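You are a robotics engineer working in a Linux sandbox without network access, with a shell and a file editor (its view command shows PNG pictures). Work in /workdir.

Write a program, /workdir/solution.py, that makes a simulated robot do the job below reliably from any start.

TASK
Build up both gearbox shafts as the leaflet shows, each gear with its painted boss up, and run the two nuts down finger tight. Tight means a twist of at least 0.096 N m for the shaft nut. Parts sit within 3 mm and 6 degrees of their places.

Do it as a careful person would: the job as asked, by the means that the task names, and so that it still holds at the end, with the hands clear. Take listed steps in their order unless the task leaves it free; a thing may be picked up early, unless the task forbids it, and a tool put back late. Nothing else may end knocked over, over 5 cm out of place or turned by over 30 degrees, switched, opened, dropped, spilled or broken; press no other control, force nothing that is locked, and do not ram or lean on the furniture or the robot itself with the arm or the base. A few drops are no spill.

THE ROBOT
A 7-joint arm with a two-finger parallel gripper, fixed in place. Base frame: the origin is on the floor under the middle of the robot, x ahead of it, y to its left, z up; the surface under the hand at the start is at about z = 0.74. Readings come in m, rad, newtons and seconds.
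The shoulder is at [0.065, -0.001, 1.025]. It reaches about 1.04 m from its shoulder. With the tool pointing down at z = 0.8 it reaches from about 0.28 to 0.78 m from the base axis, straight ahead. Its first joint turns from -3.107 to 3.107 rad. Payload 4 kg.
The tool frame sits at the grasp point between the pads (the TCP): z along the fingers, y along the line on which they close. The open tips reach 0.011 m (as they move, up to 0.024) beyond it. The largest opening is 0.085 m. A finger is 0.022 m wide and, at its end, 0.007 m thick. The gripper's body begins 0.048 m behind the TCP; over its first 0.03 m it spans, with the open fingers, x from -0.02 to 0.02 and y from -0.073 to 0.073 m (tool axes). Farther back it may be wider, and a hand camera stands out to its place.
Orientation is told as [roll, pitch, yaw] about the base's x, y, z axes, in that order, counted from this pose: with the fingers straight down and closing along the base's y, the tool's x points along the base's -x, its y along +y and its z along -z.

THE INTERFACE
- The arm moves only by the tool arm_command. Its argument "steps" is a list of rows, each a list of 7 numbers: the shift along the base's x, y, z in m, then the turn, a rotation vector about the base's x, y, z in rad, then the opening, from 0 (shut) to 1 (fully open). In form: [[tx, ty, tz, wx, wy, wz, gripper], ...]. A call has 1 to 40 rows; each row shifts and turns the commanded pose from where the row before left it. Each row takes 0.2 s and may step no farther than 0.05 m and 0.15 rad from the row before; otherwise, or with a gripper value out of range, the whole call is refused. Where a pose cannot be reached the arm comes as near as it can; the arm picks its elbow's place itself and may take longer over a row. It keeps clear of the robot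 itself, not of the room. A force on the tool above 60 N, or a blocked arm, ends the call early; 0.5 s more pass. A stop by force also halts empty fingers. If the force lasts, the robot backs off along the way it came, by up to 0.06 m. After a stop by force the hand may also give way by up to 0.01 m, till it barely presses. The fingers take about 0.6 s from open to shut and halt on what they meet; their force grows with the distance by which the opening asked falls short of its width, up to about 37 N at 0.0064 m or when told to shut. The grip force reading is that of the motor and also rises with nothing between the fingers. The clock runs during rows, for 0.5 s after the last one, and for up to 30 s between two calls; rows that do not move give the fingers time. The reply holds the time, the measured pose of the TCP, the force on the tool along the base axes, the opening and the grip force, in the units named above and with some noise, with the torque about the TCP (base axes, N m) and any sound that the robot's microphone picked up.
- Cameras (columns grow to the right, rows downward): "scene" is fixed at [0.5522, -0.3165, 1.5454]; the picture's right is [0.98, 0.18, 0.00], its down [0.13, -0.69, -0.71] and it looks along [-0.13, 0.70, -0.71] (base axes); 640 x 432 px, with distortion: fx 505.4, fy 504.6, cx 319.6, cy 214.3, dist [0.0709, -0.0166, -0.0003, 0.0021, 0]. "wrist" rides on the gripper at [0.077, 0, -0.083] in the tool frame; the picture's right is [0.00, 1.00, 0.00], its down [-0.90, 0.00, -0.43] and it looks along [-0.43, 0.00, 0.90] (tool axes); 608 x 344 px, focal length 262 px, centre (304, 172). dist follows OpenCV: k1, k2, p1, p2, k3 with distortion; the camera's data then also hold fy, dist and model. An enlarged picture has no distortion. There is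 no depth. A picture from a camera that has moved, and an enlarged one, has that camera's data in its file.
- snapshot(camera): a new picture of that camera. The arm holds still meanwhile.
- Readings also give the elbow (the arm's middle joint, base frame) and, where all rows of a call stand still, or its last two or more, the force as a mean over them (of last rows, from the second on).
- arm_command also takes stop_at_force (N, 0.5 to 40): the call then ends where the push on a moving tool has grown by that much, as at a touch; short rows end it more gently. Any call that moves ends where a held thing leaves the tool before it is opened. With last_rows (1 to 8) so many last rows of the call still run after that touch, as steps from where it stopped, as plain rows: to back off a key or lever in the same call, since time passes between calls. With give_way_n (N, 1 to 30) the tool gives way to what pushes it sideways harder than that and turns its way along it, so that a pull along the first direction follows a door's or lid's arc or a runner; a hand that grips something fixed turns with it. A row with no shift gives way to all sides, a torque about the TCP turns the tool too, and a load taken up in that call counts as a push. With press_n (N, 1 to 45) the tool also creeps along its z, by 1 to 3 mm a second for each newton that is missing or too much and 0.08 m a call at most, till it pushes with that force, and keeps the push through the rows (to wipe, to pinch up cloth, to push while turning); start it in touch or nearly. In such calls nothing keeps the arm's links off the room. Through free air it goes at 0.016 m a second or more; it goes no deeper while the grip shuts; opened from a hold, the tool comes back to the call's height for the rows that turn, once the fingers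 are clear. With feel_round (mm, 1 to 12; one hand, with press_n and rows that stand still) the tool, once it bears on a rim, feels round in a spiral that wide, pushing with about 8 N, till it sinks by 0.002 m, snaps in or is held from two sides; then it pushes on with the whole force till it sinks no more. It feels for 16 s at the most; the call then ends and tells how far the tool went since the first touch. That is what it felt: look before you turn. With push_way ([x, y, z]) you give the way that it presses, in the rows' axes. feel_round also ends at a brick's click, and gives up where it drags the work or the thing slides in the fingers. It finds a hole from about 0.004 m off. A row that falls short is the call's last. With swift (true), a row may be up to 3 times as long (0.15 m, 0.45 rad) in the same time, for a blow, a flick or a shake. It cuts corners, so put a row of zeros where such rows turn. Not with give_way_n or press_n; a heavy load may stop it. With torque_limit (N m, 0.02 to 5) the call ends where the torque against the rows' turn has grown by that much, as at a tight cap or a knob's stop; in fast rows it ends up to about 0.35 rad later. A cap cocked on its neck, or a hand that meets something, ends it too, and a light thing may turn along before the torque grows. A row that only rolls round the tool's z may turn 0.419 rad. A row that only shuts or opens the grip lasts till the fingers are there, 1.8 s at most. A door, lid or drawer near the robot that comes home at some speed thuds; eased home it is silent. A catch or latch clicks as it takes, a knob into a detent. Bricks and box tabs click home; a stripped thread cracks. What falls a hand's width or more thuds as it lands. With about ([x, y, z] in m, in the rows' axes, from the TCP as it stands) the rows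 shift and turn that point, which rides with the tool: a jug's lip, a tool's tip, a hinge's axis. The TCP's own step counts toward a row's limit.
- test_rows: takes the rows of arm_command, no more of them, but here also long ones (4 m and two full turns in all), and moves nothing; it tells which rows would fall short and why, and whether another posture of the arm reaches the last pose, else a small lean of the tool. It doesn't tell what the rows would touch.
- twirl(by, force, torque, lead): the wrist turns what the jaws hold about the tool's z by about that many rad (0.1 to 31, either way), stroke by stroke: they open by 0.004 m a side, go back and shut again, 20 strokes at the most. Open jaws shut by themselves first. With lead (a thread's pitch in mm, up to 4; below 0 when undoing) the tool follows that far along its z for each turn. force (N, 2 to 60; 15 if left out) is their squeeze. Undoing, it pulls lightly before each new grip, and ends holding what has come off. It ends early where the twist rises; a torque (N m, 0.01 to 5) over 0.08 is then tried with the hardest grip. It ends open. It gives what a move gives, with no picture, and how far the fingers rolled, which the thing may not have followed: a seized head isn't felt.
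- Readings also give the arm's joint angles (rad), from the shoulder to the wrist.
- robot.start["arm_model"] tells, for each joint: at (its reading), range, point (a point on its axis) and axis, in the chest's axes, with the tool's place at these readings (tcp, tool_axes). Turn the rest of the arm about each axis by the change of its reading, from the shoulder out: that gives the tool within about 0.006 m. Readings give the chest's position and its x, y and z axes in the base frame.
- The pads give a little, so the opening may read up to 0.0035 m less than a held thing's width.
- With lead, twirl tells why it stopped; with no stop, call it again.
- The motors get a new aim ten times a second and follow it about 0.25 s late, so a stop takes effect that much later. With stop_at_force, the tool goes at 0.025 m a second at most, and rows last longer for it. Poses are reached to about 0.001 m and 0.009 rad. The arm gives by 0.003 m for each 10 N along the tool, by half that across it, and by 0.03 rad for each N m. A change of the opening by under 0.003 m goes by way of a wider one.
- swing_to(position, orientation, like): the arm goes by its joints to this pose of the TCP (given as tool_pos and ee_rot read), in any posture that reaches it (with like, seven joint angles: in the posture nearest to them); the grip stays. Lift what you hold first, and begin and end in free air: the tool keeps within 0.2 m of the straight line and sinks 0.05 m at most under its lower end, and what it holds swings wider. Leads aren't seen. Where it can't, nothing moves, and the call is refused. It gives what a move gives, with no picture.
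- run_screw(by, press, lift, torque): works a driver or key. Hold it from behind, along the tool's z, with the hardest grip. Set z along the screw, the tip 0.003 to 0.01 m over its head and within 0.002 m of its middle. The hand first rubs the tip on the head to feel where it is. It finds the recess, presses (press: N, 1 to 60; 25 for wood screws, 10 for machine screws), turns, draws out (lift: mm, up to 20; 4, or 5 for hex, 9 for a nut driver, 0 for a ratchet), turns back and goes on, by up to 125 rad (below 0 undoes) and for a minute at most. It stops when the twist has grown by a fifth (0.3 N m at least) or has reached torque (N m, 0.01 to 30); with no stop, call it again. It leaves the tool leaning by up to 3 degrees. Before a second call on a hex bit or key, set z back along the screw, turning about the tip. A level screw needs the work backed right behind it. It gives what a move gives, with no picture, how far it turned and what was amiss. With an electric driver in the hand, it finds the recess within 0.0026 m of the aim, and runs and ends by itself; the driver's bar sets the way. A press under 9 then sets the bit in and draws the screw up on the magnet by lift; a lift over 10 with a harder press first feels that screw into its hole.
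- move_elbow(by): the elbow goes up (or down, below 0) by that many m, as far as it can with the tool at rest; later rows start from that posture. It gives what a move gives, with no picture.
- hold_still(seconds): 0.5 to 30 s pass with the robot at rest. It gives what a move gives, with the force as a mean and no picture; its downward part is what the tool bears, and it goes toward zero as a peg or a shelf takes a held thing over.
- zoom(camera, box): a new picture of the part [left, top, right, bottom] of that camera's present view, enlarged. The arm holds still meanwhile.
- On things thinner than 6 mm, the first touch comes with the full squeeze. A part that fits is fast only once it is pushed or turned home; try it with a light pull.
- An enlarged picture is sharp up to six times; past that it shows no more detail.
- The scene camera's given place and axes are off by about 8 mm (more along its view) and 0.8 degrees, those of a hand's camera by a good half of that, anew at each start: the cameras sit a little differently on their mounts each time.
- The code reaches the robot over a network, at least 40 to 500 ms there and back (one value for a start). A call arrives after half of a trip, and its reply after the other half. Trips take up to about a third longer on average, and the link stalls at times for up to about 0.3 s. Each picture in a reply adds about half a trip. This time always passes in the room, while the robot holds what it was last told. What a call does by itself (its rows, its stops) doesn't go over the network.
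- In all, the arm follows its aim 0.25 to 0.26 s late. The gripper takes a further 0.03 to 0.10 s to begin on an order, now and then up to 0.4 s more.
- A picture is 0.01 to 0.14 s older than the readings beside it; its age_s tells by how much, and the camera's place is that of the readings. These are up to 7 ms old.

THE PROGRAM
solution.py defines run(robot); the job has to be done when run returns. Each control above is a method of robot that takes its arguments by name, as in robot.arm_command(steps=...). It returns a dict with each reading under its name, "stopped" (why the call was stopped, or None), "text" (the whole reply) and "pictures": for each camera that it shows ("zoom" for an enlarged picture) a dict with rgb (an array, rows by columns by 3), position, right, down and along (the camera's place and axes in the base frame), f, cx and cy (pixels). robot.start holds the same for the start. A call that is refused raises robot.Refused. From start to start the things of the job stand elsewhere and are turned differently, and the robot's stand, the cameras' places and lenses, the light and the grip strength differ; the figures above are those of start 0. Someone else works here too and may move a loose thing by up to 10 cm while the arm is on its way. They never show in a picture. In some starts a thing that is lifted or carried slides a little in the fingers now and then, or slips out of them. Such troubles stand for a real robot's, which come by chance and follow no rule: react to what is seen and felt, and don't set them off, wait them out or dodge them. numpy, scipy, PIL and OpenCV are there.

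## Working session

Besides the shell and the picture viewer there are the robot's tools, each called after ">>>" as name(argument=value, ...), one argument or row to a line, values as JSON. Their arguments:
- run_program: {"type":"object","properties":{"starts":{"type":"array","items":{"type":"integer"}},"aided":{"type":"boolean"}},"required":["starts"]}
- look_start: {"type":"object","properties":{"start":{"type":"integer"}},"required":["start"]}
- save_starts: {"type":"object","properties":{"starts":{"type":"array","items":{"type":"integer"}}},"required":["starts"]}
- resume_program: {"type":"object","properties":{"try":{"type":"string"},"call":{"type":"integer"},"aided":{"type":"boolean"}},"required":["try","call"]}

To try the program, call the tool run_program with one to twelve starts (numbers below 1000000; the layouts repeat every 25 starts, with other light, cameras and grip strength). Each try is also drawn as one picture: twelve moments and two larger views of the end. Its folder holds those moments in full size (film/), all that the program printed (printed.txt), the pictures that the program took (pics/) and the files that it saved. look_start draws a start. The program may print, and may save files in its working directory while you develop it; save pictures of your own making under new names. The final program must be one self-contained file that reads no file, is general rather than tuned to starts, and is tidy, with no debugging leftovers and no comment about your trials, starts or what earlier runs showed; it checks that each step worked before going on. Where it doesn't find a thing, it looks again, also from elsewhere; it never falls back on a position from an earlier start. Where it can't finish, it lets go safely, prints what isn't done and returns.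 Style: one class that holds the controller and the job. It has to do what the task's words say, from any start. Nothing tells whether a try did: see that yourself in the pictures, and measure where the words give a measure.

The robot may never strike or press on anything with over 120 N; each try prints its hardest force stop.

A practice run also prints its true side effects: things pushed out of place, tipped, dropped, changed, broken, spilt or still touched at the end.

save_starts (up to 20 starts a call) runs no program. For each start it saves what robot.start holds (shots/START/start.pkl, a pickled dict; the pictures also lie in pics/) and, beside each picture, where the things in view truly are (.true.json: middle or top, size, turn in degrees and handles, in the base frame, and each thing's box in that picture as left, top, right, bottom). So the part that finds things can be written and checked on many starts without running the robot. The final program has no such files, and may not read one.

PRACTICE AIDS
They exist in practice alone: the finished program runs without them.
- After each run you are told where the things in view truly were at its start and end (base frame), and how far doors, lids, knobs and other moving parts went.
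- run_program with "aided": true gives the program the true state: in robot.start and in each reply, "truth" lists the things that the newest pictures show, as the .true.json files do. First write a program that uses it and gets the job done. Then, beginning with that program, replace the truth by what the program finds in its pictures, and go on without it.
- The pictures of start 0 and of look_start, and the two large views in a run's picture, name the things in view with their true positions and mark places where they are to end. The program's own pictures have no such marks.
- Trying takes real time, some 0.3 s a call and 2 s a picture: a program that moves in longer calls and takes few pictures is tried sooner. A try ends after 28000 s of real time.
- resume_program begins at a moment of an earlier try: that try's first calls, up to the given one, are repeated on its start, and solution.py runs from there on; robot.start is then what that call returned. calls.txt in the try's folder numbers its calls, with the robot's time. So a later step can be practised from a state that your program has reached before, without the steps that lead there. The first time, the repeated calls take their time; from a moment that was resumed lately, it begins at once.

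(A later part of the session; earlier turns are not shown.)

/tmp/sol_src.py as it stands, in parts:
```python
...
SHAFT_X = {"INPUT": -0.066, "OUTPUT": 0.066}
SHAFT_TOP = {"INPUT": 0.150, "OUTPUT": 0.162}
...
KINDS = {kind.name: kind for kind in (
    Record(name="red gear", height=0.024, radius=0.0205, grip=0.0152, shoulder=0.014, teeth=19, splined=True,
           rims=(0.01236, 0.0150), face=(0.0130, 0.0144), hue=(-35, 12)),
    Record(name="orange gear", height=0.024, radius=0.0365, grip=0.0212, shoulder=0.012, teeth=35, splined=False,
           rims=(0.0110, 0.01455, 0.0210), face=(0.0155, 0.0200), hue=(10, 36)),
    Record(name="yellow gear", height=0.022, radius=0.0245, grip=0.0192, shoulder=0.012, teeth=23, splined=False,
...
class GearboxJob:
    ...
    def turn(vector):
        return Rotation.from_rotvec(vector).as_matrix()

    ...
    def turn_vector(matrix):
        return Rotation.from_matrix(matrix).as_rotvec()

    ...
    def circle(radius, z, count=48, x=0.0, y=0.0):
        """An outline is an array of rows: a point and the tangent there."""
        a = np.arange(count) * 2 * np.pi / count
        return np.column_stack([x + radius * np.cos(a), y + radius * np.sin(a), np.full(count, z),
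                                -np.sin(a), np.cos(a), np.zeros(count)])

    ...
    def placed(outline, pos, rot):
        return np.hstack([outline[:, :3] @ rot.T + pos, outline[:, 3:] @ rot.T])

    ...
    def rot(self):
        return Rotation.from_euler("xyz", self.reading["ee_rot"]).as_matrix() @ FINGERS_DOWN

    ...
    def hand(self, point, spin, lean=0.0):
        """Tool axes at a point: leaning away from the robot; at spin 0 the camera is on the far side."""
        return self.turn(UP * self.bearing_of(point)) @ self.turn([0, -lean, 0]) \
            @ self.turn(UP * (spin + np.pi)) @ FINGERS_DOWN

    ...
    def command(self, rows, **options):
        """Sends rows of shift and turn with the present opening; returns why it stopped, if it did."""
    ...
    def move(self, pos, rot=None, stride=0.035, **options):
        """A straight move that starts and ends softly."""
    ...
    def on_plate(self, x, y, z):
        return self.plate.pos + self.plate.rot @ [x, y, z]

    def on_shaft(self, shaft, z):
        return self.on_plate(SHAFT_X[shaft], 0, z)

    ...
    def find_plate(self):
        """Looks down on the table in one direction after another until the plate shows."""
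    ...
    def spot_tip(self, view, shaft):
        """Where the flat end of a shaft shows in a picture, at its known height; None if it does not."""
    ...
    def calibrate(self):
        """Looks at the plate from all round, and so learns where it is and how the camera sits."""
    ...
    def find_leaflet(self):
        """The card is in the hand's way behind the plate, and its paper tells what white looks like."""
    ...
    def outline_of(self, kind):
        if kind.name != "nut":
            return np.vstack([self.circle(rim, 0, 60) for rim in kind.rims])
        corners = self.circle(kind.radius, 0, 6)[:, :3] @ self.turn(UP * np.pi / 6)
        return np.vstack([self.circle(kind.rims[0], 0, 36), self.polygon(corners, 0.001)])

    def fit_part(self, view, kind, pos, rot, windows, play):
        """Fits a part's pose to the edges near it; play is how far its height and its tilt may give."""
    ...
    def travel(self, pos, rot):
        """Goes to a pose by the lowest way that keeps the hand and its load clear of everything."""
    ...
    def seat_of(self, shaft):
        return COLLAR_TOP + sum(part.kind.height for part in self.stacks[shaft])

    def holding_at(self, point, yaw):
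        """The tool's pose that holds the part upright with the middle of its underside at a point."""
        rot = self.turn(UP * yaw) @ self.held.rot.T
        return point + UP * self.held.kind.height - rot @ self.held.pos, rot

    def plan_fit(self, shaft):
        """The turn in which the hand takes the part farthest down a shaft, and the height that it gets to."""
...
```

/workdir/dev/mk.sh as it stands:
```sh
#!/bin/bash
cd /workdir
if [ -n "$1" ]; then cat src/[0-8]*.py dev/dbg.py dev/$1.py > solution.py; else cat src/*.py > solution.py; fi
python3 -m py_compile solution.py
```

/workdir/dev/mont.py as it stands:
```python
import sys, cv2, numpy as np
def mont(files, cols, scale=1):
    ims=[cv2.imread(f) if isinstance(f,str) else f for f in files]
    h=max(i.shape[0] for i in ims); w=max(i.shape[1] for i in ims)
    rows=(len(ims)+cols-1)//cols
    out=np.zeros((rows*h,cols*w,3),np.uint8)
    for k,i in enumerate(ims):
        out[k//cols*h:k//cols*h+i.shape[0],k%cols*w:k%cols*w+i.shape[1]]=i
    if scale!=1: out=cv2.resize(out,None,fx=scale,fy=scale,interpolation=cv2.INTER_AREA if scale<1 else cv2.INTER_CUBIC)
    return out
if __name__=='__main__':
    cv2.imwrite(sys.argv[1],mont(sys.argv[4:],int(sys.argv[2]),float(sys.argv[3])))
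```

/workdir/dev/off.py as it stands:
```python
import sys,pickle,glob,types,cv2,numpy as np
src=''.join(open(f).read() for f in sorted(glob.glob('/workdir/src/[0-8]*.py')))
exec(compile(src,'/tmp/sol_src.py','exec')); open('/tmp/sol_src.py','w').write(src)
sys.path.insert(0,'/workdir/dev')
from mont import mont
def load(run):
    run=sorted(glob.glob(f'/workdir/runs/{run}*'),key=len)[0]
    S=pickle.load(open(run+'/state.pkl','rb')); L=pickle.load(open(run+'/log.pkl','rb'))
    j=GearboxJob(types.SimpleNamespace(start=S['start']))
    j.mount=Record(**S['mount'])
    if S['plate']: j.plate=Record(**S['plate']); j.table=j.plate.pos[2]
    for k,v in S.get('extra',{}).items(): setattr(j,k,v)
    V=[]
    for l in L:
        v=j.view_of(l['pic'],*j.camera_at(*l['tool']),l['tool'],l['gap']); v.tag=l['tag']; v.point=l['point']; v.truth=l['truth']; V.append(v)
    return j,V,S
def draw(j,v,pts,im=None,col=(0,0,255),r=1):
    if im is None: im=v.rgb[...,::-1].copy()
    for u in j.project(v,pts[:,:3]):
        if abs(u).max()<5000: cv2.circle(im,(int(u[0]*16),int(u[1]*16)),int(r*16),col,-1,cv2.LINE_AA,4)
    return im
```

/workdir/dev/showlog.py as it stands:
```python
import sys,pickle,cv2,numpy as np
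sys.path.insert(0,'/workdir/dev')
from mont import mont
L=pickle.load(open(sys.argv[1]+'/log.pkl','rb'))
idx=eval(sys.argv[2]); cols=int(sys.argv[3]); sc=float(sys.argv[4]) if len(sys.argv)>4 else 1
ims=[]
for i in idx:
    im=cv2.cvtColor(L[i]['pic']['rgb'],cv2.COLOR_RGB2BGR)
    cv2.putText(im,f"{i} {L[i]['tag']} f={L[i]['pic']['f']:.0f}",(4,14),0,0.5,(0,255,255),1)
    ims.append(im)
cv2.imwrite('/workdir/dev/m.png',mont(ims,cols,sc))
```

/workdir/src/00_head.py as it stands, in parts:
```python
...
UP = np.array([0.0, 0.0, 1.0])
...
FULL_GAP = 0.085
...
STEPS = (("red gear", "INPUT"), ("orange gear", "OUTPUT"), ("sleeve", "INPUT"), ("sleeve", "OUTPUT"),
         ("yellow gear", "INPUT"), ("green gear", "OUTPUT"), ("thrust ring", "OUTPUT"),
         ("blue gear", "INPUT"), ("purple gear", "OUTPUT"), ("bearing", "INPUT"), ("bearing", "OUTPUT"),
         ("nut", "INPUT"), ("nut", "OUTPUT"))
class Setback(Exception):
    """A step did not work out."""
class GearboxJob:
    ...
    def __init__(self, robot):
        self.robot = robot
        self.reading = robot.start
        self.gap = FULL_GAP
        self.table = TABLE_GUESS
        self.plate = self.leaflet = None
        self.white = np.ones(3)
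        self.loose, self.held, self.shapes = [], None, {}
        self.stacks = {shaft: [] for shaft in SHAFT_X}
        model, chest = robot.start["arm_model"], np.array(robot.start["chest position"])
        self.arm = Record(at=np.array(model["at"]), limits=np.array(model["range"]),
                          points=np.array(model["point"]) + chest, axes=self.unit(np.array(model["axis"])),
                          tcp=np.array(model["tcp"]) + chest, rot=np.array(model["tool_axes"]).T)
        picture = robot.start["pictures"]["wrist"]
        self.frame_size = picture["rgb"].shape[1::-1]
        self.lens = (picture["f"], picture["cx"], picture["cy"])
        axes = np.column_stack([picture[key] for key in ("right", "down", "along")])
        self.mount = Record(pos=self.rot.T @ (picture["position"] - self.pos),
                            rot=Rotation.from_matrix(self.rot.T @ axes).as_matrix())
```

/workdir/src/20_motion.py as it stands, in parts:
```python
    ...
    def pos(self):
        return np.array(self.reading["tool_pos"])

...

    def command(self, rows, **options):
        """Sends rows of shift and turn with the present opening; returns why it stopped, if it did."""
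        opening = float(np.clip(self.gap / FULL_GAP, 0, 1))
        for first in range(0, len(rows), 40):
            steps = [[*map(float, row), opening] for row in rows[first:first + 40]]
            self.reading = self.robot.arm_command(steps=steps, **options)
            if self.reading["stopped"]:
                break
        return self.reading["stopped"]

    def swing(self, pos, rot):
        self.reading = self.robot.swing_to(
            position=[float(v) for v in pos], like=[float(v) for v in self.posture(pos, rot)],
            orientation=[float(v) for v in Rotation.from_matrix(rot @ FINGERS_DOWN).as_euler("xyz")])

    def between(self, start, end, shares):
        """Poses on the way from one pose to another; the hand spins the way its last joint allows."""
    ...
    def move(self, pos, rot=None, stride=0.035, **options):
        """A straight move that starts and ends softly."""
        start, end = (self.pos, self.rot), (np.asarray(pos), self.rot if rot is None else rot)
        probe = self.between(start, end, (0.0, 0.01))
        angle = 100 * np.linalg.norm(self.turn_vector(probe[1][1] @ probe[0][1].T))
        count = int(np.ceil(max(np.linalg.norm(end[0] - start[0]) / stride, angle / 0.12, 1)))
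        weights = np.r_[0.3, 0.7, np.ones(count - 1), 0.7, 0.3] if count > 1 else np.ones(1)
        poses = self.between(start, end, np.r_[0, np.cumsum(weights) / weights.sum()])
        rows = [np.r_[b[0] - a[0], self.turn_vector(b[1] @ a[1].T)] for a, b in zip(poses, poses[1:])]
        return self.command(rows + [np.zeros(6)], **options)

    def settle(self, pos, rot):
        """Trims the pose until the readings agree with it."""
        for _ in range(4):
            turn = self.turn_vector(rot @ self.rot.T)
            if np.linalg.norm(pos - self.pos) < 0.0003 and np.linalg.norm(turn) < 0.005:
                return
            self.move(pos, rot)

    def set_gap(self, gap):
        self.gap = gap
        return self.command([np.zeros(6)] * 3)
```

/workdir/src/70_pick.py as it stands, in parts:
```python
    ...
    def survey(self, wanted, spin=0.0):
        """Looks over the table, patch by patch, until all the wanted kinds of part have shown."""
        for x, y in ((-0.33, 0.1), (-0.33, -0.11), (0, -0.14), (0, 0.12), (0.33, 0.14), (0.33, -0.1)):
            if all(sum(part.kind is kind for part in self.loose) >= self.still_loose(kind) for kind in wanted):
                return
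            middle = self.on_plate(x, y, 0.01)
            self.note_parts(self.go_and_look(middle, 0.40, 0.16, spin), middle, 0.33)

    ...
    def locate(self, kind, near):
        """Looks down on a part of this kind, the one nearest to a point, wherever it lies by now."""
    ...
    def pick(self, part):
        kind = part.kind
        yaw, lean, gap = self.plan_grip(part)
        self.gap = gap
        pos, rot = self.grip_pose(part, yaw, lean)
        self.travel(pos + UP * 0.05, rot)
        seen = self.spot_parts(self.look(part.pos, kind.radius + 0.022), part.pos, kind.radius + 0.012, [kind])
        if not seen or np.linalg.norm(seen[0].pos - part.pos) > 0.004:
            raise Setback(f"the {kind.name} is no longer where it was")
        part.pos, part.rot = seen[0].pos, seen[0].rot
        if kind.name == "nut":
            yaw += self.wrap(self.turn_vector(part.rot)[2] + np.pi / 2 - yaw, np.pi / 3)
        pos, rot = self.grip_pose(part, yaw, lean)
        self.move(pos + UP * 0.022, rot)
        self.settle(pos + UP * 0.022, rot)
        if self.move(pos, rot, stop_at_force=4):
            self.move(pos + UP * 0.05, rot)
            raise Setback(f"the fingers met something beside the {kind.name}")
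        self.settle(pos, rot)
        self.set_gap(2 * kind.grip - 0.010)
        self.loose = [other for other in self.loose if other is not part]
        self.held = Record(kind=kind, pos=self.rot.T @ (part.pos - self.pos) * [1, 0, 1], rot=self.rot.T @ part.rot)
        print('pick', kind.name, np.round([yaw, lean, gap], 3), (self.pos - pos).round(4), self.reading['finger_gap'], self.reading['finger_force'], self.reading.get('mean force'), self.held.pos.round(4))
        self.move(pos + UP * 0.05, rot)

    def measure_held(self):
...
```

View /workdir/runs/009_start3/film.png

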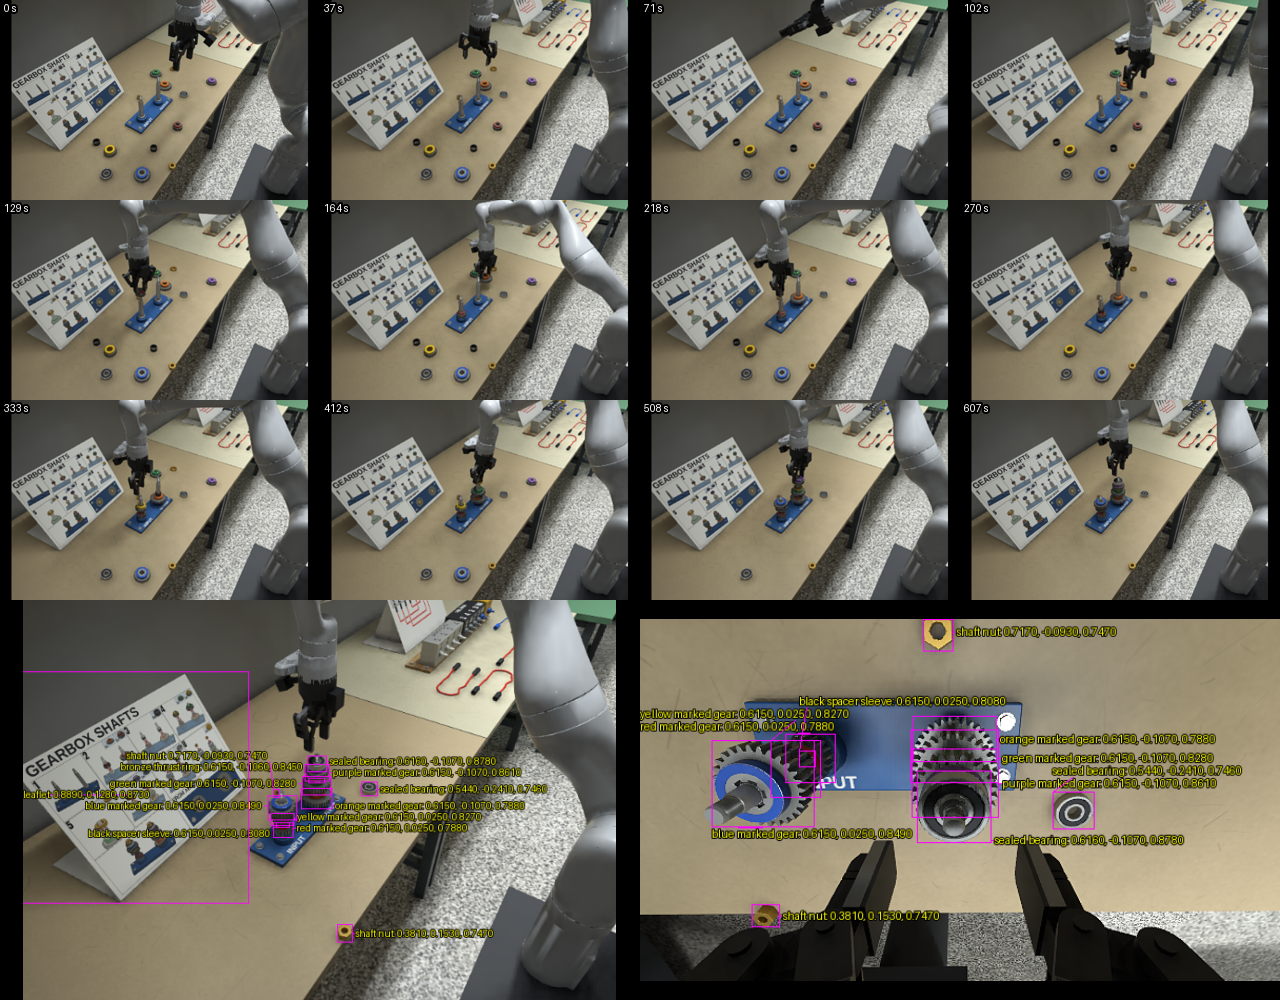

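```bash
cd /workdir && cat > dev/dbg.py <<'E'
import pickle,copy,types,glob
np.set_printoptions(suppress=True,linewidth=200)
class Tap:
    def __init__(self,robot,n=0):
        self._r=robot; self.start=robot.start; self.Refused=robot.Refused; self.n=n; self.f=open('trace.txt','w'); self.states={}; self.job=None
    def __getattr__(self,name):
        def call(**k):
            if self.job: self.states[self.n]=self.job.state()
            self.n+=1
            r=getattr(self._r,name)(**k)
            a={x:y for x,y in k.items() if x not in('steps','like')}
            if 'steps' in k: s=np.array(k['steps']); a['rows']=len(s); a['sum']=(s[:,:6].sum(0)*[1000,1000,1000,1,1,1]).round(2).tolist(); a['g']=round(s[-1,6]*.085,4)
            skip=('tool_pos','ee_rot','joint','elbow','chest','clock','wrist_','finger_','mean force','truth','truly')
            ex=' / '.join(l[:260] for l in r.get('text','').splitlines() if not l.startswith(skip))
            self.f.write(f"{self.n} t={r.get('clock')} [{self.job.tag if self.job else ''}] {name} {a} -> {r.get('tool_pos')} {r.get('ee_rot')} F{r.get('mean force',r.get('wrist_force'))} T{r.get('wrist_torque')} g{r.get('finger_gap')} {r.get('finger_force')} {ex if name not in('zoom','snapshot') else 'pic %d'%len(self.job.log)}\n"); self.f.flush()
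            if 'truth' in r: self.truth=r['truth']
            return r
        return call
class Dev(GearboxJob):
    tag=''
    def __init__(self,robot,run=None,call=0):
        tap=Tap(robot,call); self.log=[]
        if run:
            S=pickle.load(open(f'/workdir/runs/{run}/state.pkl','rb')); tap.start=S['start']
        super().__init__(tap); tap.job=self
        if run:
            st=S['states'][call]
            for k,v in st.items(): setattr(self,k,v)
            for p in self.loose+sum(self.stacks.values(),[])+([self.held] if self.held else []): p.kind=KINDS[p.kind.name]
            if 'tool_pos' in robot.start: self.reading=robot.start
    def state(self):
        d={k:v for k,v in vars(self).items() if k not in('robot','log','shapes','reading','arm')}
        d['reading']={k:v for k,v in self.reading.items() if k not in('pictures','truth','text','arm_model')}
        return copy.deepcopy(d)
    def look(self,point=None,radius=None):
        v=super().look(point,radius)
        self.log.append(dict(tag=self.tag,pic=dict(rgb=v.rgb,f=v.f,cx=v.centre[0]+.5,cy=v.centre[1]+.5),tool=v.tool,gap=v.gap,point=point,truth=getattr(self.robot,'__dict__').get('truth'),held=copy.deepcopy(self.held),call=self.robot.n))
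        return v
    def save(self):
        st={k:v for k,v in self.robot.start.items()}
        self.robot.states[self.robot.n]=self.state()
        pickle.dump(dict(start=st,mount=vars(self.mount),plate=vars(self.plate) if self.plate else None,extra=dict(leaflet=self.leaflet,white=self.white),states=self.robot.states),open('state.pkl','wb'))
        pickle.dump(self.log,open('log.pkl','wb'))
E
sed -i "s/v.truth=l\['truth'\]; V.append(v)/v.truth=l['truth']; v.held=l.get('held'); v.call=l.get('call'); V.append(v)/" dev/off.py
python3 - <<'E'
import pickle
L=pickle.load(open('/workdir/runs/009_start3/log.pkl','rb'))
print([(i,l['tag'][:6],round(l['pic']['f'])) for i,l in enumerate(L)][22:])
E
python3 dev/showlog.py runs/009_start3 "[23,24,25,26,28,29,30,31,33,34,35,36]" 4 0.8; sed -n 1,3p runs/009_start3/calls.txt
```

```text
[(22, 'red ge', 851), (23, 'red ge', 495), (24, 'red ge', 959), (25, 'orange', 402), (26, 'orange', 467), (27, 'orange', 663), (28, 'orange', 484), (29, 'orange', 1013), (30, 'sleeve', 404), (31, 'sleeve', 758), (32, 'sleeve', 890), (33, 'sleeve', 490), (34, 'sleeve', 900), (35, 'sleeve', 404), (36, 'sleeve', 770), (37, 'sleeve', 890), (38, 'sleeve', 490), (39, 'sleeve', 949), (40, 'yellow', 402), (41, 'yellow', 597), (42, 'yellow', 727), (43, 'yellow', 495), (44, 'yellow', 826), (45, 'green ', 402), (46, 'green ', 515), (47, 'green ', 672), (48, 'green ', 490), (49, 'green ', 884), (50, 'thrust', 410), (51, 'thrust', 678), (52, 'thrust', 715), (53, 'thrust', 501), (54, 'thrust', 851), (55, 'blue g', 404), (56, 'blue g', 537), (57, 'blue g', 672), (58, 'blue g', 493), (59, 'blue g', 733), (60, 'purple', 402), (61, 'purple', 557), (62, 'purple', 672), (63, 'purple', 490), (64, 'purple', 727), (65, 'bearin', 404), (66, 'bearin', 635), (67, 'bearin',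 667), (68, 'bearin', 484), (69, 'bearin', 683), (70, 'bearin', 404), (71, 'bearin', 625), (72, 'bearin', 667), (73, 'bearin', 487), (74, 'bearin', 683)]
1 1.8 s arm_command
2 9.7 s swing_to
3 9.8 s snapshot
```

View /workdir/dev/m.png

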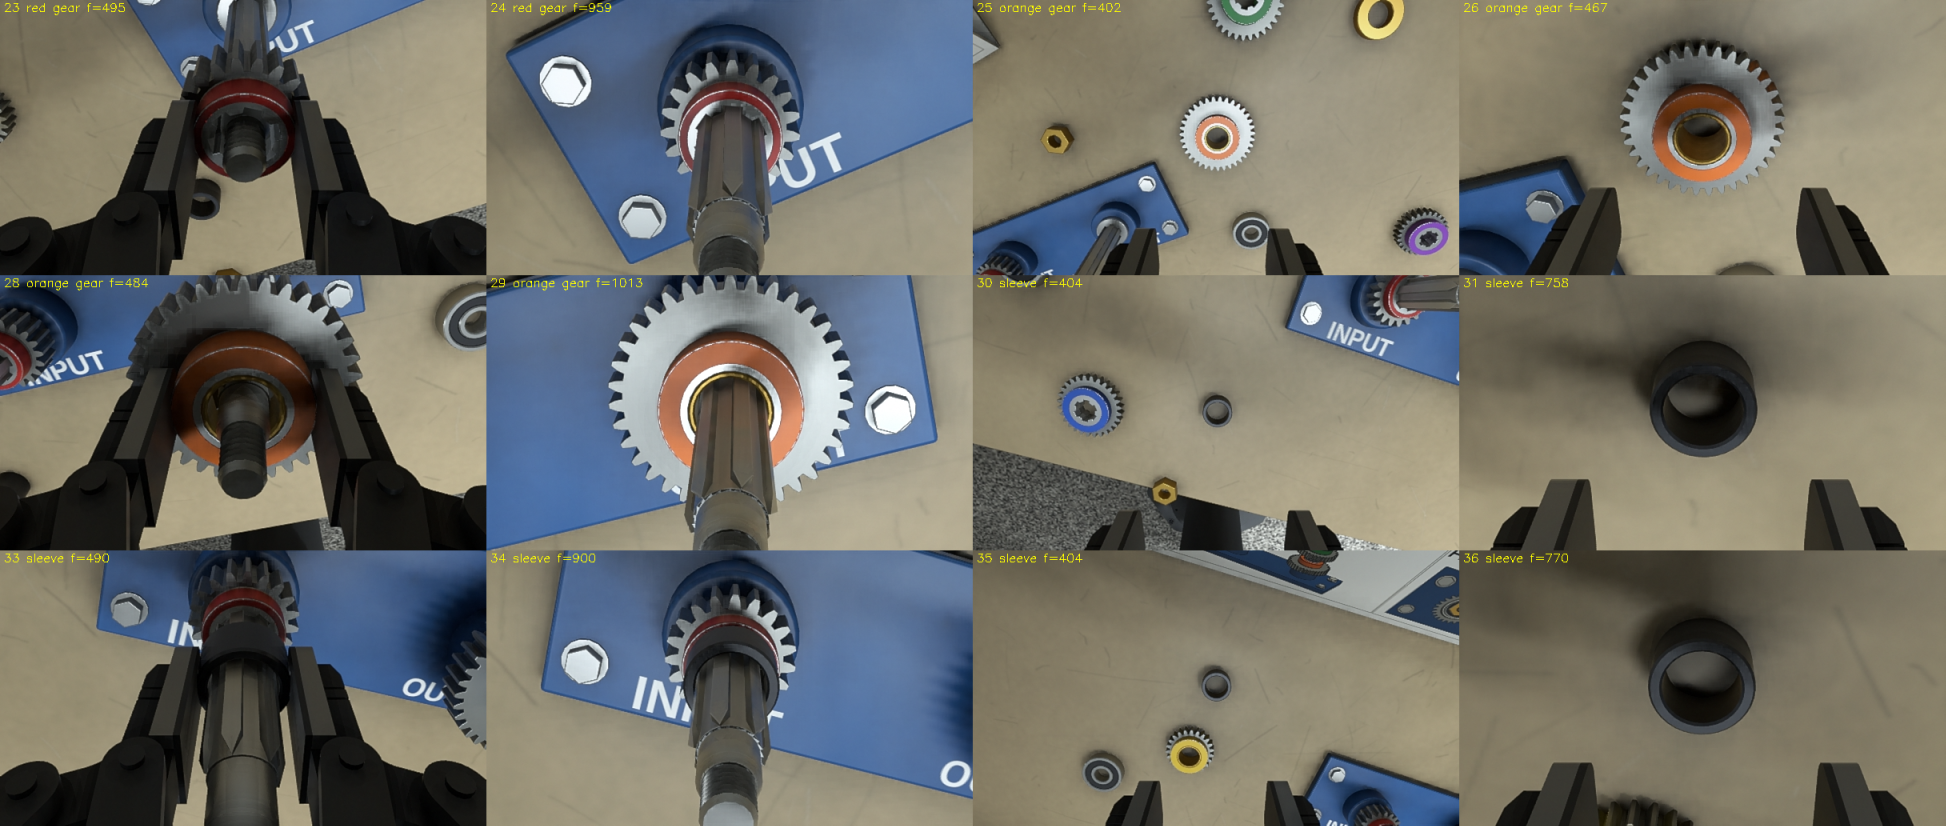

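```bash
cd /workdir && python3 dev/showlog.py runs/009_start3 "[22,27,32,42,47,52,57,62,66,67,70,72]" 4 0.8; grep -n -A4 "^pick bearing" runs/009_start3/printed.txt | head -3; sed -n 385,412p runs/009_start3/calls.txt | tr '\n' ';'; python3 - <<'E'
import pickle
L=pickle.load(open('/workdir/runs/009_start3/log.pkl','rb'))
for i in (65,66,67,68,70): print(i,L[i]['gap'],[(t['name'],t['centre']) for t in L[i]['truth'] or [] if 'bearing' in t['name']])
E
```

```text
89:pick bearing [2.618 0.    0.056] [0.     0.0006 0.    ] 0.0421 33.3 [0.1, -0.11, 0.0] [0.0002 0.     0.0124]
90-  held (0.02, 0.3) [ 0.3  -0.88  1.08] [ 2.7 -1.1  0. ] 0.13
91-  held (0.0003, 0.005) [-0.27 -0.46  0.04] [ 0.  0. -0.] 0.12
385 529.8 s arm_command;386 530.8 s arm_command;387 532.5 s arm_command;388 533.5 s arm_command;389 534.4 s arm_command;390 535.4 s arm_command;391 536.4 s arm_command;392 538.0 s arm_command;393 540.3 s arm_command;394 542.8 s arm_command;395 545.8 s arm_command;396 547.7 s arm_command;397 547.8 s zoom;398 548.9 s arm_command;399 549.9 s arm_command;400 550.9 s arm_command;401 551.9 s arm_command;402 553.3 s arm_command;403 554.6 s arm_command;404 555.8 s arm_command;405 557.1 s arm_command;406 558.3 s arm_command;407 559.4 s arm_command;408 560.6 s arm_command;409 560.6 s zoom;410 562.1 s arm_command;411 563.9 s arm_command;412 564.0 s zoom;65 0.0524 [('sealed bearing', [0.559, 0.309, 0.746]), ('sealed bearing', [0.546, -0.236, 0.746])]
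66 0.0564 [('sealed bearing', [0.559, 0.309, 0.746]), ('sealed bearing', [0.546, -0.236, 0.746])]
67 0.0325 [('sealed bearing', [0.559, 0.309, 0.746]), ('sealed bearing', [0.544, -0.241, 0.746])]
68 0.0325 [('sealed bearing', [0.559, 0.309, 0.746]), ('sealed bearing', [0.544, -0.241, 0.746])]
70 0.0524 [('sealed bearing', [0.559, 0.309, 0.746]), ('sealed bearing', [0.544, -0.241, 0.746])]
```

View /workdir/dev/m.png

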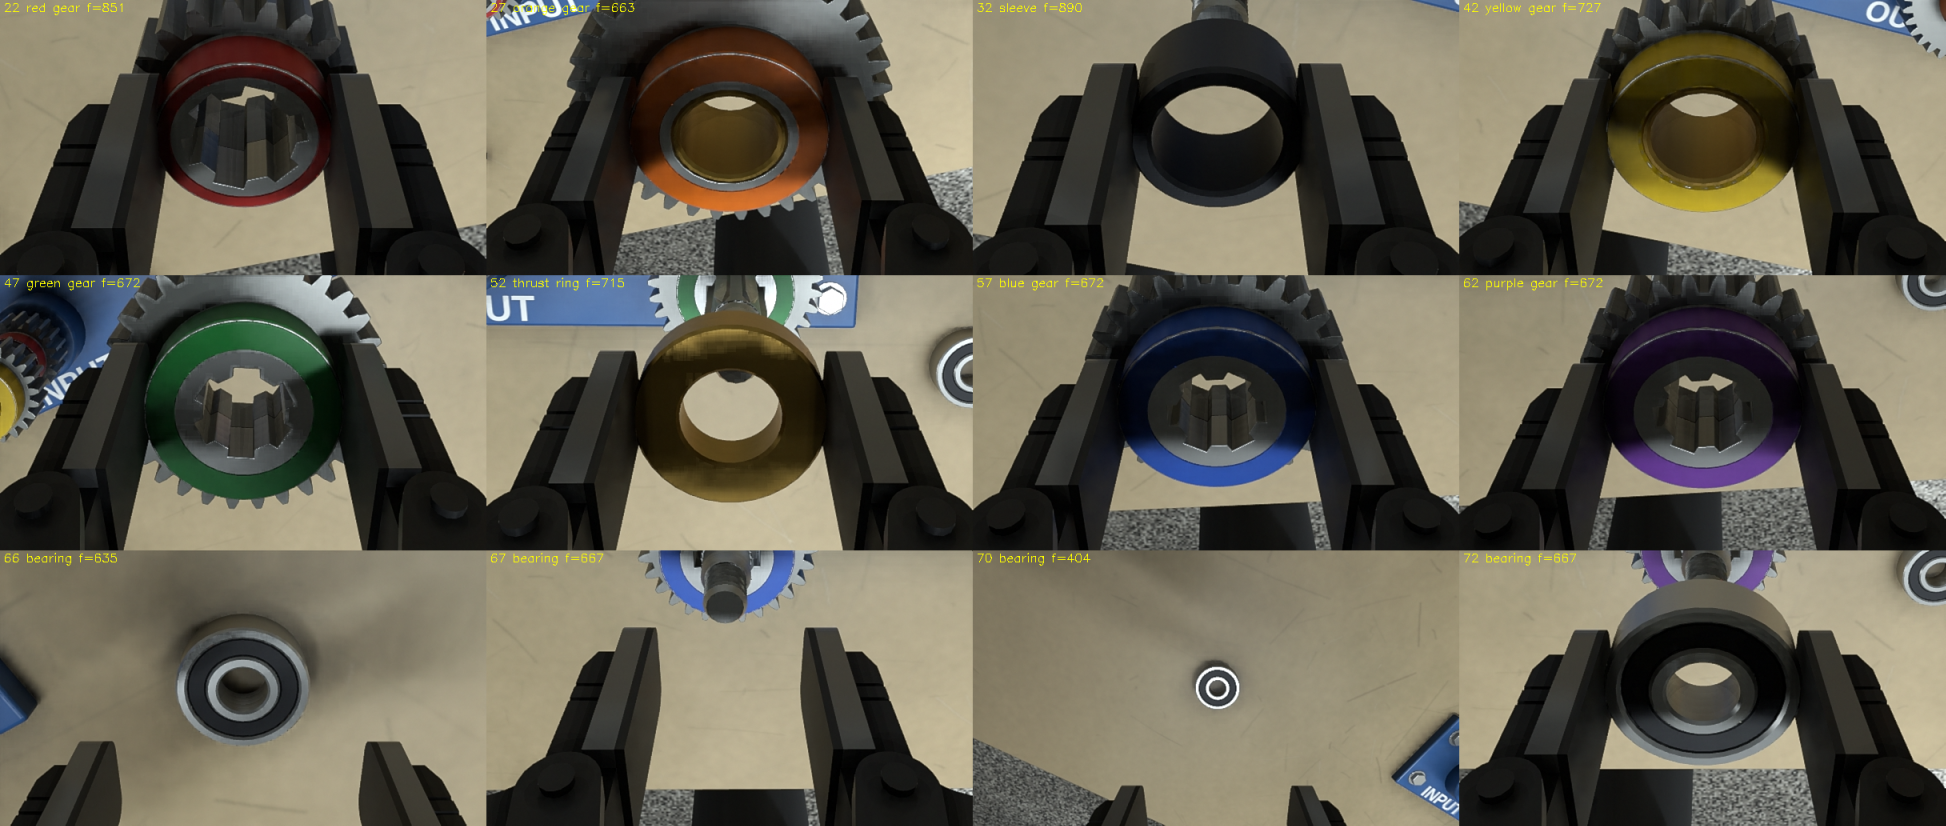

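```bash
cd /workdir && cat > dev/e8.py <<'E'
def run(robot):
    j=Dev(robot)
    try:
        j.find_plate()
        P=j.on_plate(0,0,0.26); rot=j.hand(P,0.2); j.move(P,rot)
        def test(name,rows,n,**o):
            p0=j.pos; r0=j.rot; c=np.zeros(3); out=[]
            for i in range(n):
                r=rows(i); j.command(r,**o); c=c+np.sum(r,0)[:3]
                out.append(np.r_[(j.pos-p0-c)*1000,np.degrees(j.turn_vector(j.rot@r0.T))])
            print(name); print(np.array(out).T.round(1))
        Z=np.zeros(6)
        test('still',lambda i:[Z]*2,8)
        test('x 0.2mm',lambda i:[np.r_[0.0002,0,0,0,0,0],Z],10)
        test('y +-0.5',lambda i:[np.r_[0,0.0005*(-1)**(i//2),0,0,0,0],Z],10)
        test('z +-10',lambda i:[np.r_[0,0,0.01*(-1)**(i//2),0,0,0],Z],10)
        test('z 1 sf',lambda i:[np.r_[0,0,-0.001,0,0,0]],10,stop_at_force=5)
        test('z 1 gw',lambda i:[np.r_[0,0,-0.001,0,0,0]],10,give_way_n=2)
        test('still',lambda i:[Z]*2,4)
    finally:
        j.save()
E
dev/mk.sh e8
```

```text
(no output)
```

>>> run_program(
  starts=[3],
  aided=true,
)

```text
start 3: the program ran to its end; ended at 71 s after 66 calls; force stops 0; side effects: none; picture: runs/010_start3/film.png
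truly, at the start (base frame, m): red marked gear middle [0.462, -0.028, 0.752], turned 45.0 degrees; black spacer sleeve middle [0.69, 0.227, 0.748], turned -21.0 degrees; yellow marked gear middle [0.615, 0.229, 0.751], turned -112.0 degrees; blue marked gear middle [0.453, 0.242, 0.751], turned -177.0 degrees; sealed bearing middle [0.559, 0.309, 0.746], turned 179.0 degrees; orange marked gear middle [0.663, -0.242, 0.752], turned -98.0 degrees; black spacer sleeve middle [0.483, 0.125, 0.748], turned -6.0 degrees; green marked gear middle [0.764, -0.308, 0.752], turned 86.0 degrees; bronze thrust ring middle [0.709, -0.411, 0.745], turned 130.0 degrees; purple marked gear middle [0.474, -0.414, 0.751], turned 169.0 degrees; sealed bearing middle [0.546, -0.236, 0.746], turned -154.0 degrees; shaft nut middle [0.381, 0.153, 0.747], turned -12.0 degrees; shaft nut middle [0.717, -0.093, 0.747], turned 152.0 degrees
truly, at the end (base frame, m): red marked gear middle [0.462, -0.028, 0.752], turned 45.0 degrees; black spacer sleeve middle [0.69, 0.227, 0.748], turned -21.0 degrees; yellow marked gear middle [0.615, 0.229, 0.751], turned -112.0 degrees; blue marked gear middle [0.453, 0.242, 0.751], turned -177.0 degrees; sealed bearing middle [0.559, 0.309, 0.746], turned 179.0 degrees; orange marked gear middle [0.663, -0.242, 0.752], turned -98.0 degrees; black spacer sleeve middle [0.483, 0.125, 0.748], turned -6.0 degrees; green marked gear middle [0.764, -0.308, 0.752], turned 86.0 degrees; bronze thrust ring middle [0.709, -0.411, 0.745], turned 130.0 degrees; purple marked gear middle [0.474, -0.414, 0.751], turned 169.0 degrees; sealed bearing middle [0.546, -0.236, 0.746], turned -154.0 degrees; shaft nut middle [0.381, 0.153, 0.747], turned -12.0 degrees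; shaft nut middle [0.717, -0.093, 0.747], turned 152.0 degrees; leaflet middle [0.889, 0.128, 0.873], turned -86.0 degrees
still
[[-0.1 -0.1 -0.1 -0.1 -0.1 -0.1 -0.1 -0.1]
 [ 0.2  0.2  0.2  0.2  0.2  0.2  0.2  0.2]
 [ 0.3  0.2  0.2  0.2  0.2  0.2  0.2  0.2]
 [ 0.   0.   0.   0.   0.   0.   0.   0. ]
 [-0.  -0.  -0.  -0.  -0.  -0.  -0.  -0. ]
 [ 0.1  0.1  0.1  0.1  0.1  0.1  0.1  0.1]]
x 0.2mm
[[-0.2 -0.4 -0.6 -0.8 -1.  -0.8 -1.  -0.4 -0.6 -0.8]
 [ 0.   0.   0.   0.   0.  -1.  -0.9 -0.3 -0.4 -0.4]
 [ 0.   0.   0.   0.   0.   0.2  0.2  0.   0.1  0. ]
 [ 0.   0.   0.   0.   0.   0.   0.   0.   0.   0. ]
 [ 0.   0.   0.   0.   0.   0.   0.   0.   0.   0. ]
 [ 0.   0.   0.   0.   0.   0.   0.   0.   0.   0. ]]
y +-0.5
[[ 0.   0.   0.   0.6  0.9  0.8  0.8  0.8  0.8  0.1]
 [-0.5 -1.  -0.5 -0.8  0.2 -0.3  0.2  0.7  0.2  0.4]
 [ 0.1  0.1  0.  -0.1  0.1  0.   0.1  0.   0.   1. ]
 [ 0.   0.   0.   0.   0.   0.   0.   0.   0.   0. ]
 [ 0.   0.   0.   0.   0.   0.   0.   0.   0.   0. ]
 [ 0.   0.   0.   0.   0.   0.   0.   0.   0.   0. ]]
z +-10
[[ 0.2  0.   0.6 -0.6 -0.4  0.  -0.6 -0.3 -0.2 -0.1]
 [ 0.2  0.1 -1.1 -1.4 -0.3 -0.2 -0.6 -1.  -0.7 -0.6]
 [-0.8 -0.3 -1.7 -2.  -0.9 -1.1 -0.8 -1.3 -1.2 -1.3]
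 [ 0.   0.   0.   0.   0.   0.   0.   0.   0.   0. ]
 [ 0.  -0.1  0.   0.   0.   0.   0.   0.  -0.1  0. ]
 [ 0.   0.   0.   0.   0.   0.   0.   0.   0.   0. ]]
z 1 sf
[[ 0.   0.   0.1  0.1 -0.8  0.2  0.1 -0.1  0.   0.2]
 [ 0.  -0.2 -0.1 -0.1 -0.6  0.3 -0.1  0.1  0.   0. ]
 [ 0.8 -0.3 -0.2  0.9  0.7  0.7  0.6  0.6  1.7  0.7]
 [ 0.   0.   0.   0.   0.   0.   0.   0.   0.   0. ]
 [ 0.   0.   0.   0.   0.   0.   0.   0.   0.   0. ]
 [ 0.   0.   0.   0.   0.   0.   0.   0.   0.   0. ]]
z 1 gw
[[ 0.1 -0.1 -0.2  0.2  0.1  0.  -0.1 -0.1 -0.2 -0.1]
 [ 0.   0.2  0.2  0.1  0.1  0.   0.1  0.3  0.   0.1]
 [ 0.  -0.   0.8  0.3  0.4  0.2  0.  -0.2 -0.2 -0. ]
 [ 0.   0.   0.   0.   0.   0.   0.   0.   0.   0. ]
 [ 0.  -0.1  0.   0.   0.   0.   0.   0.   0.   0. ]
 [ 0.   0.   0.   0.   0.   0.   0.   0.   0.   0. ]]
still
[[ 0.1  0.1  0.1  0.1]
 [ 0.  -0.1  0.   0. ]
 [-0.1 -0.1 -0.1 -0.1]
 [ 0.   0.   0.   0. ]
 [ 0.   0.   0.   0. ]
 [ 0.   0.   0.   0. ]]
```

```bash
cd /workdir/dev && cat > t4.py <<'E'
from off import *
np.set_printoptions(suppress=True,linewidth=200)
j,V,S=load('009_start3')
print(j.mount.pos,j.plate.pos,[j.on_shaft(s,0) for s in SHAFT_X])
ims=[]
for i,sh,k in ((23,'INPUT','red gear'),(28,'OUTPUT','orange gear'),(48,'OUTPUT','green gear'),(58,'INPUT','blue gear'),(63,'OUTPUT','purple gear'),(67,'INPUT',None),(68,'INPUT',None),(73,'OUTPUT','bearing')):
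    v=V[i]; t0=j.on_shaft(sh,SHAFT_TOP[sh]); t=j.spot_tip(v,sh)
    im=draw(j,v,j.circle(0.005,0,24)[:,:3]+t0,r=0.7)
    s=''
    if k:
        K=KINDS[k]; top=v.point
        p,r,f=j.fit_part(v,K,top,np.eye(3),(0.0015,0.001,0.0006),(0.0003,0.005))
        s=f"part-axis {((p-t0)*1000).round(2)[:2]} part-pred {((p-top)*1000).round(2)} fit {f:.2f}"
        draw(j,v,j.placed(j.outline_of(K),p,r),im,(0,255,0),0.7)
    print(i,sh,None if t is None else ((t-t0)*1000).round(2),'tool x',v.tool[1][:,0].round(2),s)
    ims.append(im[:,130:480])
cv2.imwrite('m.png',mont(ims,4,1.4))
E
python3 t4.py
```

```text
[ 0.07401372  0.00064773 -0.07644242] [ 0.61493918 -0.04094048  0.73986537] [array([0.61488376, 0.0250595 , 0.73986537]), array([ 0.61499461, -0.10694046,  0.73986537])]
23 INPUT [0.18 0.18 0.  ] tool x [ 0.91 -0.42 -0.  ] part-axis [0.02 0.42] part-pred [0.1  0.01 0.18] fit 0.84
28 OUTPUT [-0.32  0.04  0.  ] tool x [ 0.97 -0.26 -0.  ] part-axis [ 0.66 -0.24] part-pred [ 0.96 -0.21  1.05] fit 0.73
48 OUTPUT [-0.08  0.18  0.  ] tool x [ 0.89 -0.4   0.2 ] part-axis [ 0.81 -0.15] part-pred [ 0.61 -0.34  0.97] fit 0.91
58 INPUT [ 0.33 -0.02  0.  ] tool x [ 1.   -0.03 -0.  ] part-axis [-0.42 -0.16] part-pred [ 0.06 -0.    0.04] fit 0.93
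63 OUTPUT [-0.34  0.02  0.  ] tool x [ 1.   -0.07 -0.  ] part-axis [-0.46 -0.23] part-pred [ 0.09 -0.02  0.14] fit 0.92
67 INPUT [-0.02  0.08  0.  ] tool x [ 1. -0.  0.] 
68 INPUT [0.14 0.24 0.  ] tool x [ 1.   -0.    0.01] 
73 OUTPUT [-0.22  0.04  0.  ] tool x [1. 0. 0.] part-axis [0.45 0.17] part-pred [ 0.13 -0.01  0.12] fit 0.82
```

View /workdir/dev/m.png

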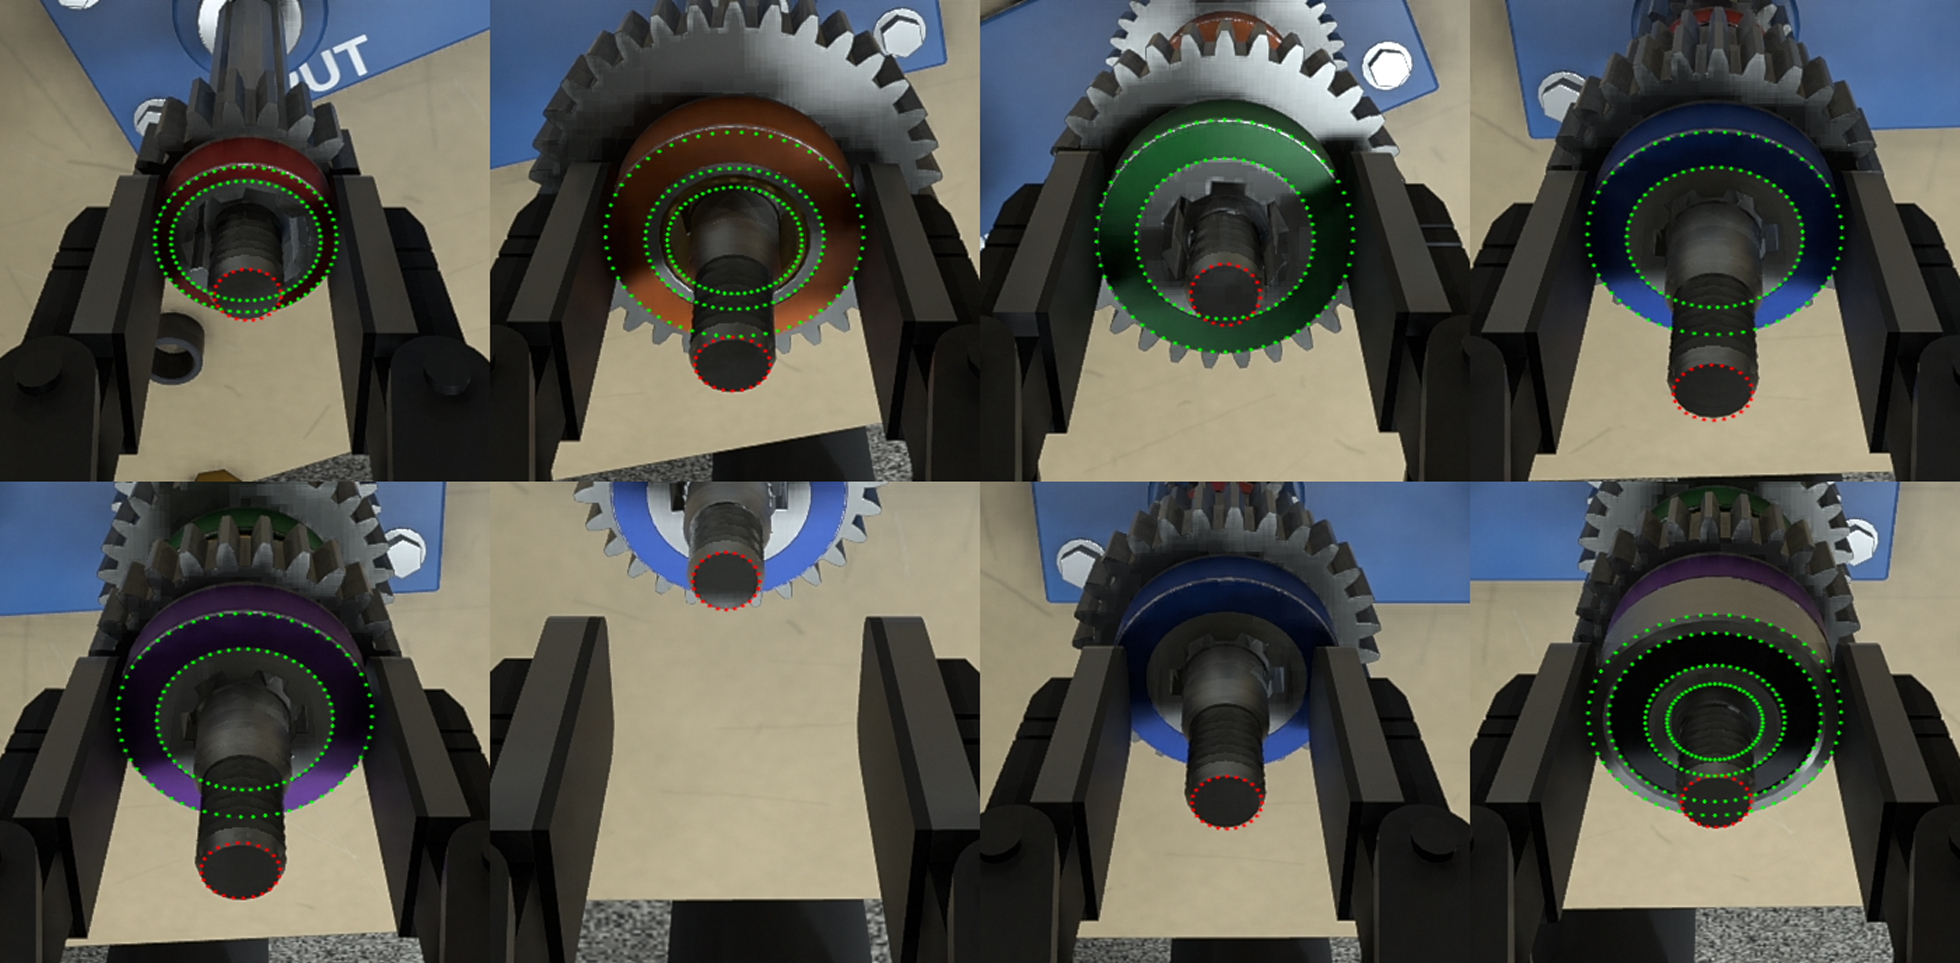

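```bash
cd /workdir && python3 - <<'E'
s=open('src/20_motion.py').read()
a=s.index("    def command("); b=s.index("    def swing(")
s=s[:a]+'''    def take(self, reading):
        """Keeps the reply of a control that leaves the commanded pose where the tool is."""
        self.reading = reading
        self.aim = (self.pos, self.rot)

    def command(self, rows, **options):
        """Sends rows of shift and turn with the present opening; returns why it stopped, if it did."""
        opening = float(np.clip(self.gap / FULL_GAP, 0, 1))
        for first in range(0, len(rows), 40):
            steps = [[*map(float, row), opening] for row in rows[first:first + 40]]
            self.reading = self.robot.arm_command(steps=steps, **options)
            for step in steps:
                self.aim = (self.aim[0] + step[:3], self.turn(step[3:6]) @ self.aim[1])
            if self.reading["stopped"] or np.linalg.norm(self.aim[0] - self.pos) > 0.005 \\
                    or {"give_way_n", "press_n"} & set(options):
                self.take(self.reading)
            if self.reading["stopped"]:
                break
        return self.reading["stopped"]

'''+s[b:]
s=s.replace("        self.reading = self.robot.swing_to(","        self.take(self.robot.swing_to(").replace('''as_euler("xyz")])''','''as_euler("xyz")]))''')
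s=s.replace('''        start, end = (self.pos, self.rot), (np.asarray(pos), self.rot if rot is None else rot)''','''        start, end = self.aim, (np.asarray(pos), self.aim[1] if rot is None else rot)''')
s=s.replace('''        return self.command(rows + [np.zeros(6)], **options)
''','''        stopped = self.command(rows + [np.zeros(6)], **options)
        # The joints stick by a little, so one reading only partly tells where the arm is aimed.
        self.aim = self.between(self.aim, (self.pos, self.rot), (0.35,))[0]
        return stopped
''')
a=s.index("    def settle("); b=s.index("    def set_gap(")
s=s[:a]+'''    def settle(self, pos, rot):
        """A move that is repeated until the readings agree with its end."""
        for _ in range(3):
            stopped = self.move(pos, rot)
            if stopped or np.abs(pos - self.pos).max() < 0.0007:
                return stopped

    def force(self):
        self.command([np.zeros(6)] * 3)
        return np.array(self.reading.get("mean force", self.reading["wrist_force"]))

'''+s[b:]
open('src/20_motion.py','w').write(s)
s=open('src/00_head.py').read()
s=s.replace("        self.reading = robot.start\n","        self.take(robot.start)\n")
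open('src/00_head.py','w').write(s)
s=open('src/70_pick.py').read()
s=s.replace('''        self.move(pos + UP * 0.022, rot)
''','').replace('''        self.settle(pos, rot)
        self.set_gap(2''','''        self.set_gap(2''')
open('src/70_pick.py','w').write(s)
E
cat > dev/e9.py <<'E'
def slide(j,shaft,probe):
    kind, top = j.held.kind, SHAFT_TOP[shaft]
    yaw, lowest = j.plan_fit(shaft)
    j.travel(*j.holding_at(j.on_shaft(shaft, top + 0.02), yaw))
    j.measure_held()
    j.settle(*j.holding_at(j.on_shaft(shaft, top + 0.003), yaw))
    f0=j.force()
    if kind.name=='nut': return
    err=lambda:((j.pos+j.rot@j.held.pos-j.on_shaft(shaft,kind.height))*1000)
    d=top+0.003-lowest; n=int(d/0.004)+1
    st=j.command([np.r_[0,0,-d/n,0,0,0]]*n,stop_at_force=15,**({} if probe else dict(give_way_n=2)))
    print('   down',bool(st),lowest,err().round(1),(j.force()-f0).round(1),j.reading['wrist_torque'],np.degrees(j.turn_vector(j.rot@j.held.rot)).round(1))
    if probe:
        for ax in (0,1):
            out=[]
            for s in [1]*3+[-1]*6+[1]*3:
                j.command([np.eye(6)[ax]*0.0006*s]); f=j.force()-f0; out.append((err()[ax],f[ax]))
            print('    probe',ax); print(np.array(sorted(out)).T.round(1))
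        j.measure_held()
    j.set_gap(2 * kind.grip + 0.010)
    j.held = None
    j.stacks[shaft].append(Record(kind=kind, pos=j.on_shaft(shaft, j.seat_of(shaft) + kind.height)))
    j.move(j.pos + UP * (j.table + top + 0.045 - j.pos[2]))
    j.look(j.stacks[shaft][-1].pos, 0.04)
def run(robot):
    j=Dev(robot)
    try:
        j.tag='find'; j.find_plate()
        j.tag='cal'; j.calibrate()
        j.tag='leaf'; j.find_leaflet()
        j.tag='scan'; j.survey(KINDS.values())
        for i,(name,shaft) in enumerate(STEPS[:12]):
            j.tag=name
            for k in range(4):
                try:
                    j.pick(j.locate(KINDS[name],j.on_shaft(shaft,0)))
                    if j.reading['stopped']: raise Setback(j.reading['stopped'])
                    slide(j,shaft,i in (0,2,7,9)); break
                except Setback as e:
                    print('SETBACK',e); j.held=None
    finally:
        j.save()
E
dev/mk.sh e9
```

```text
(no output)
```

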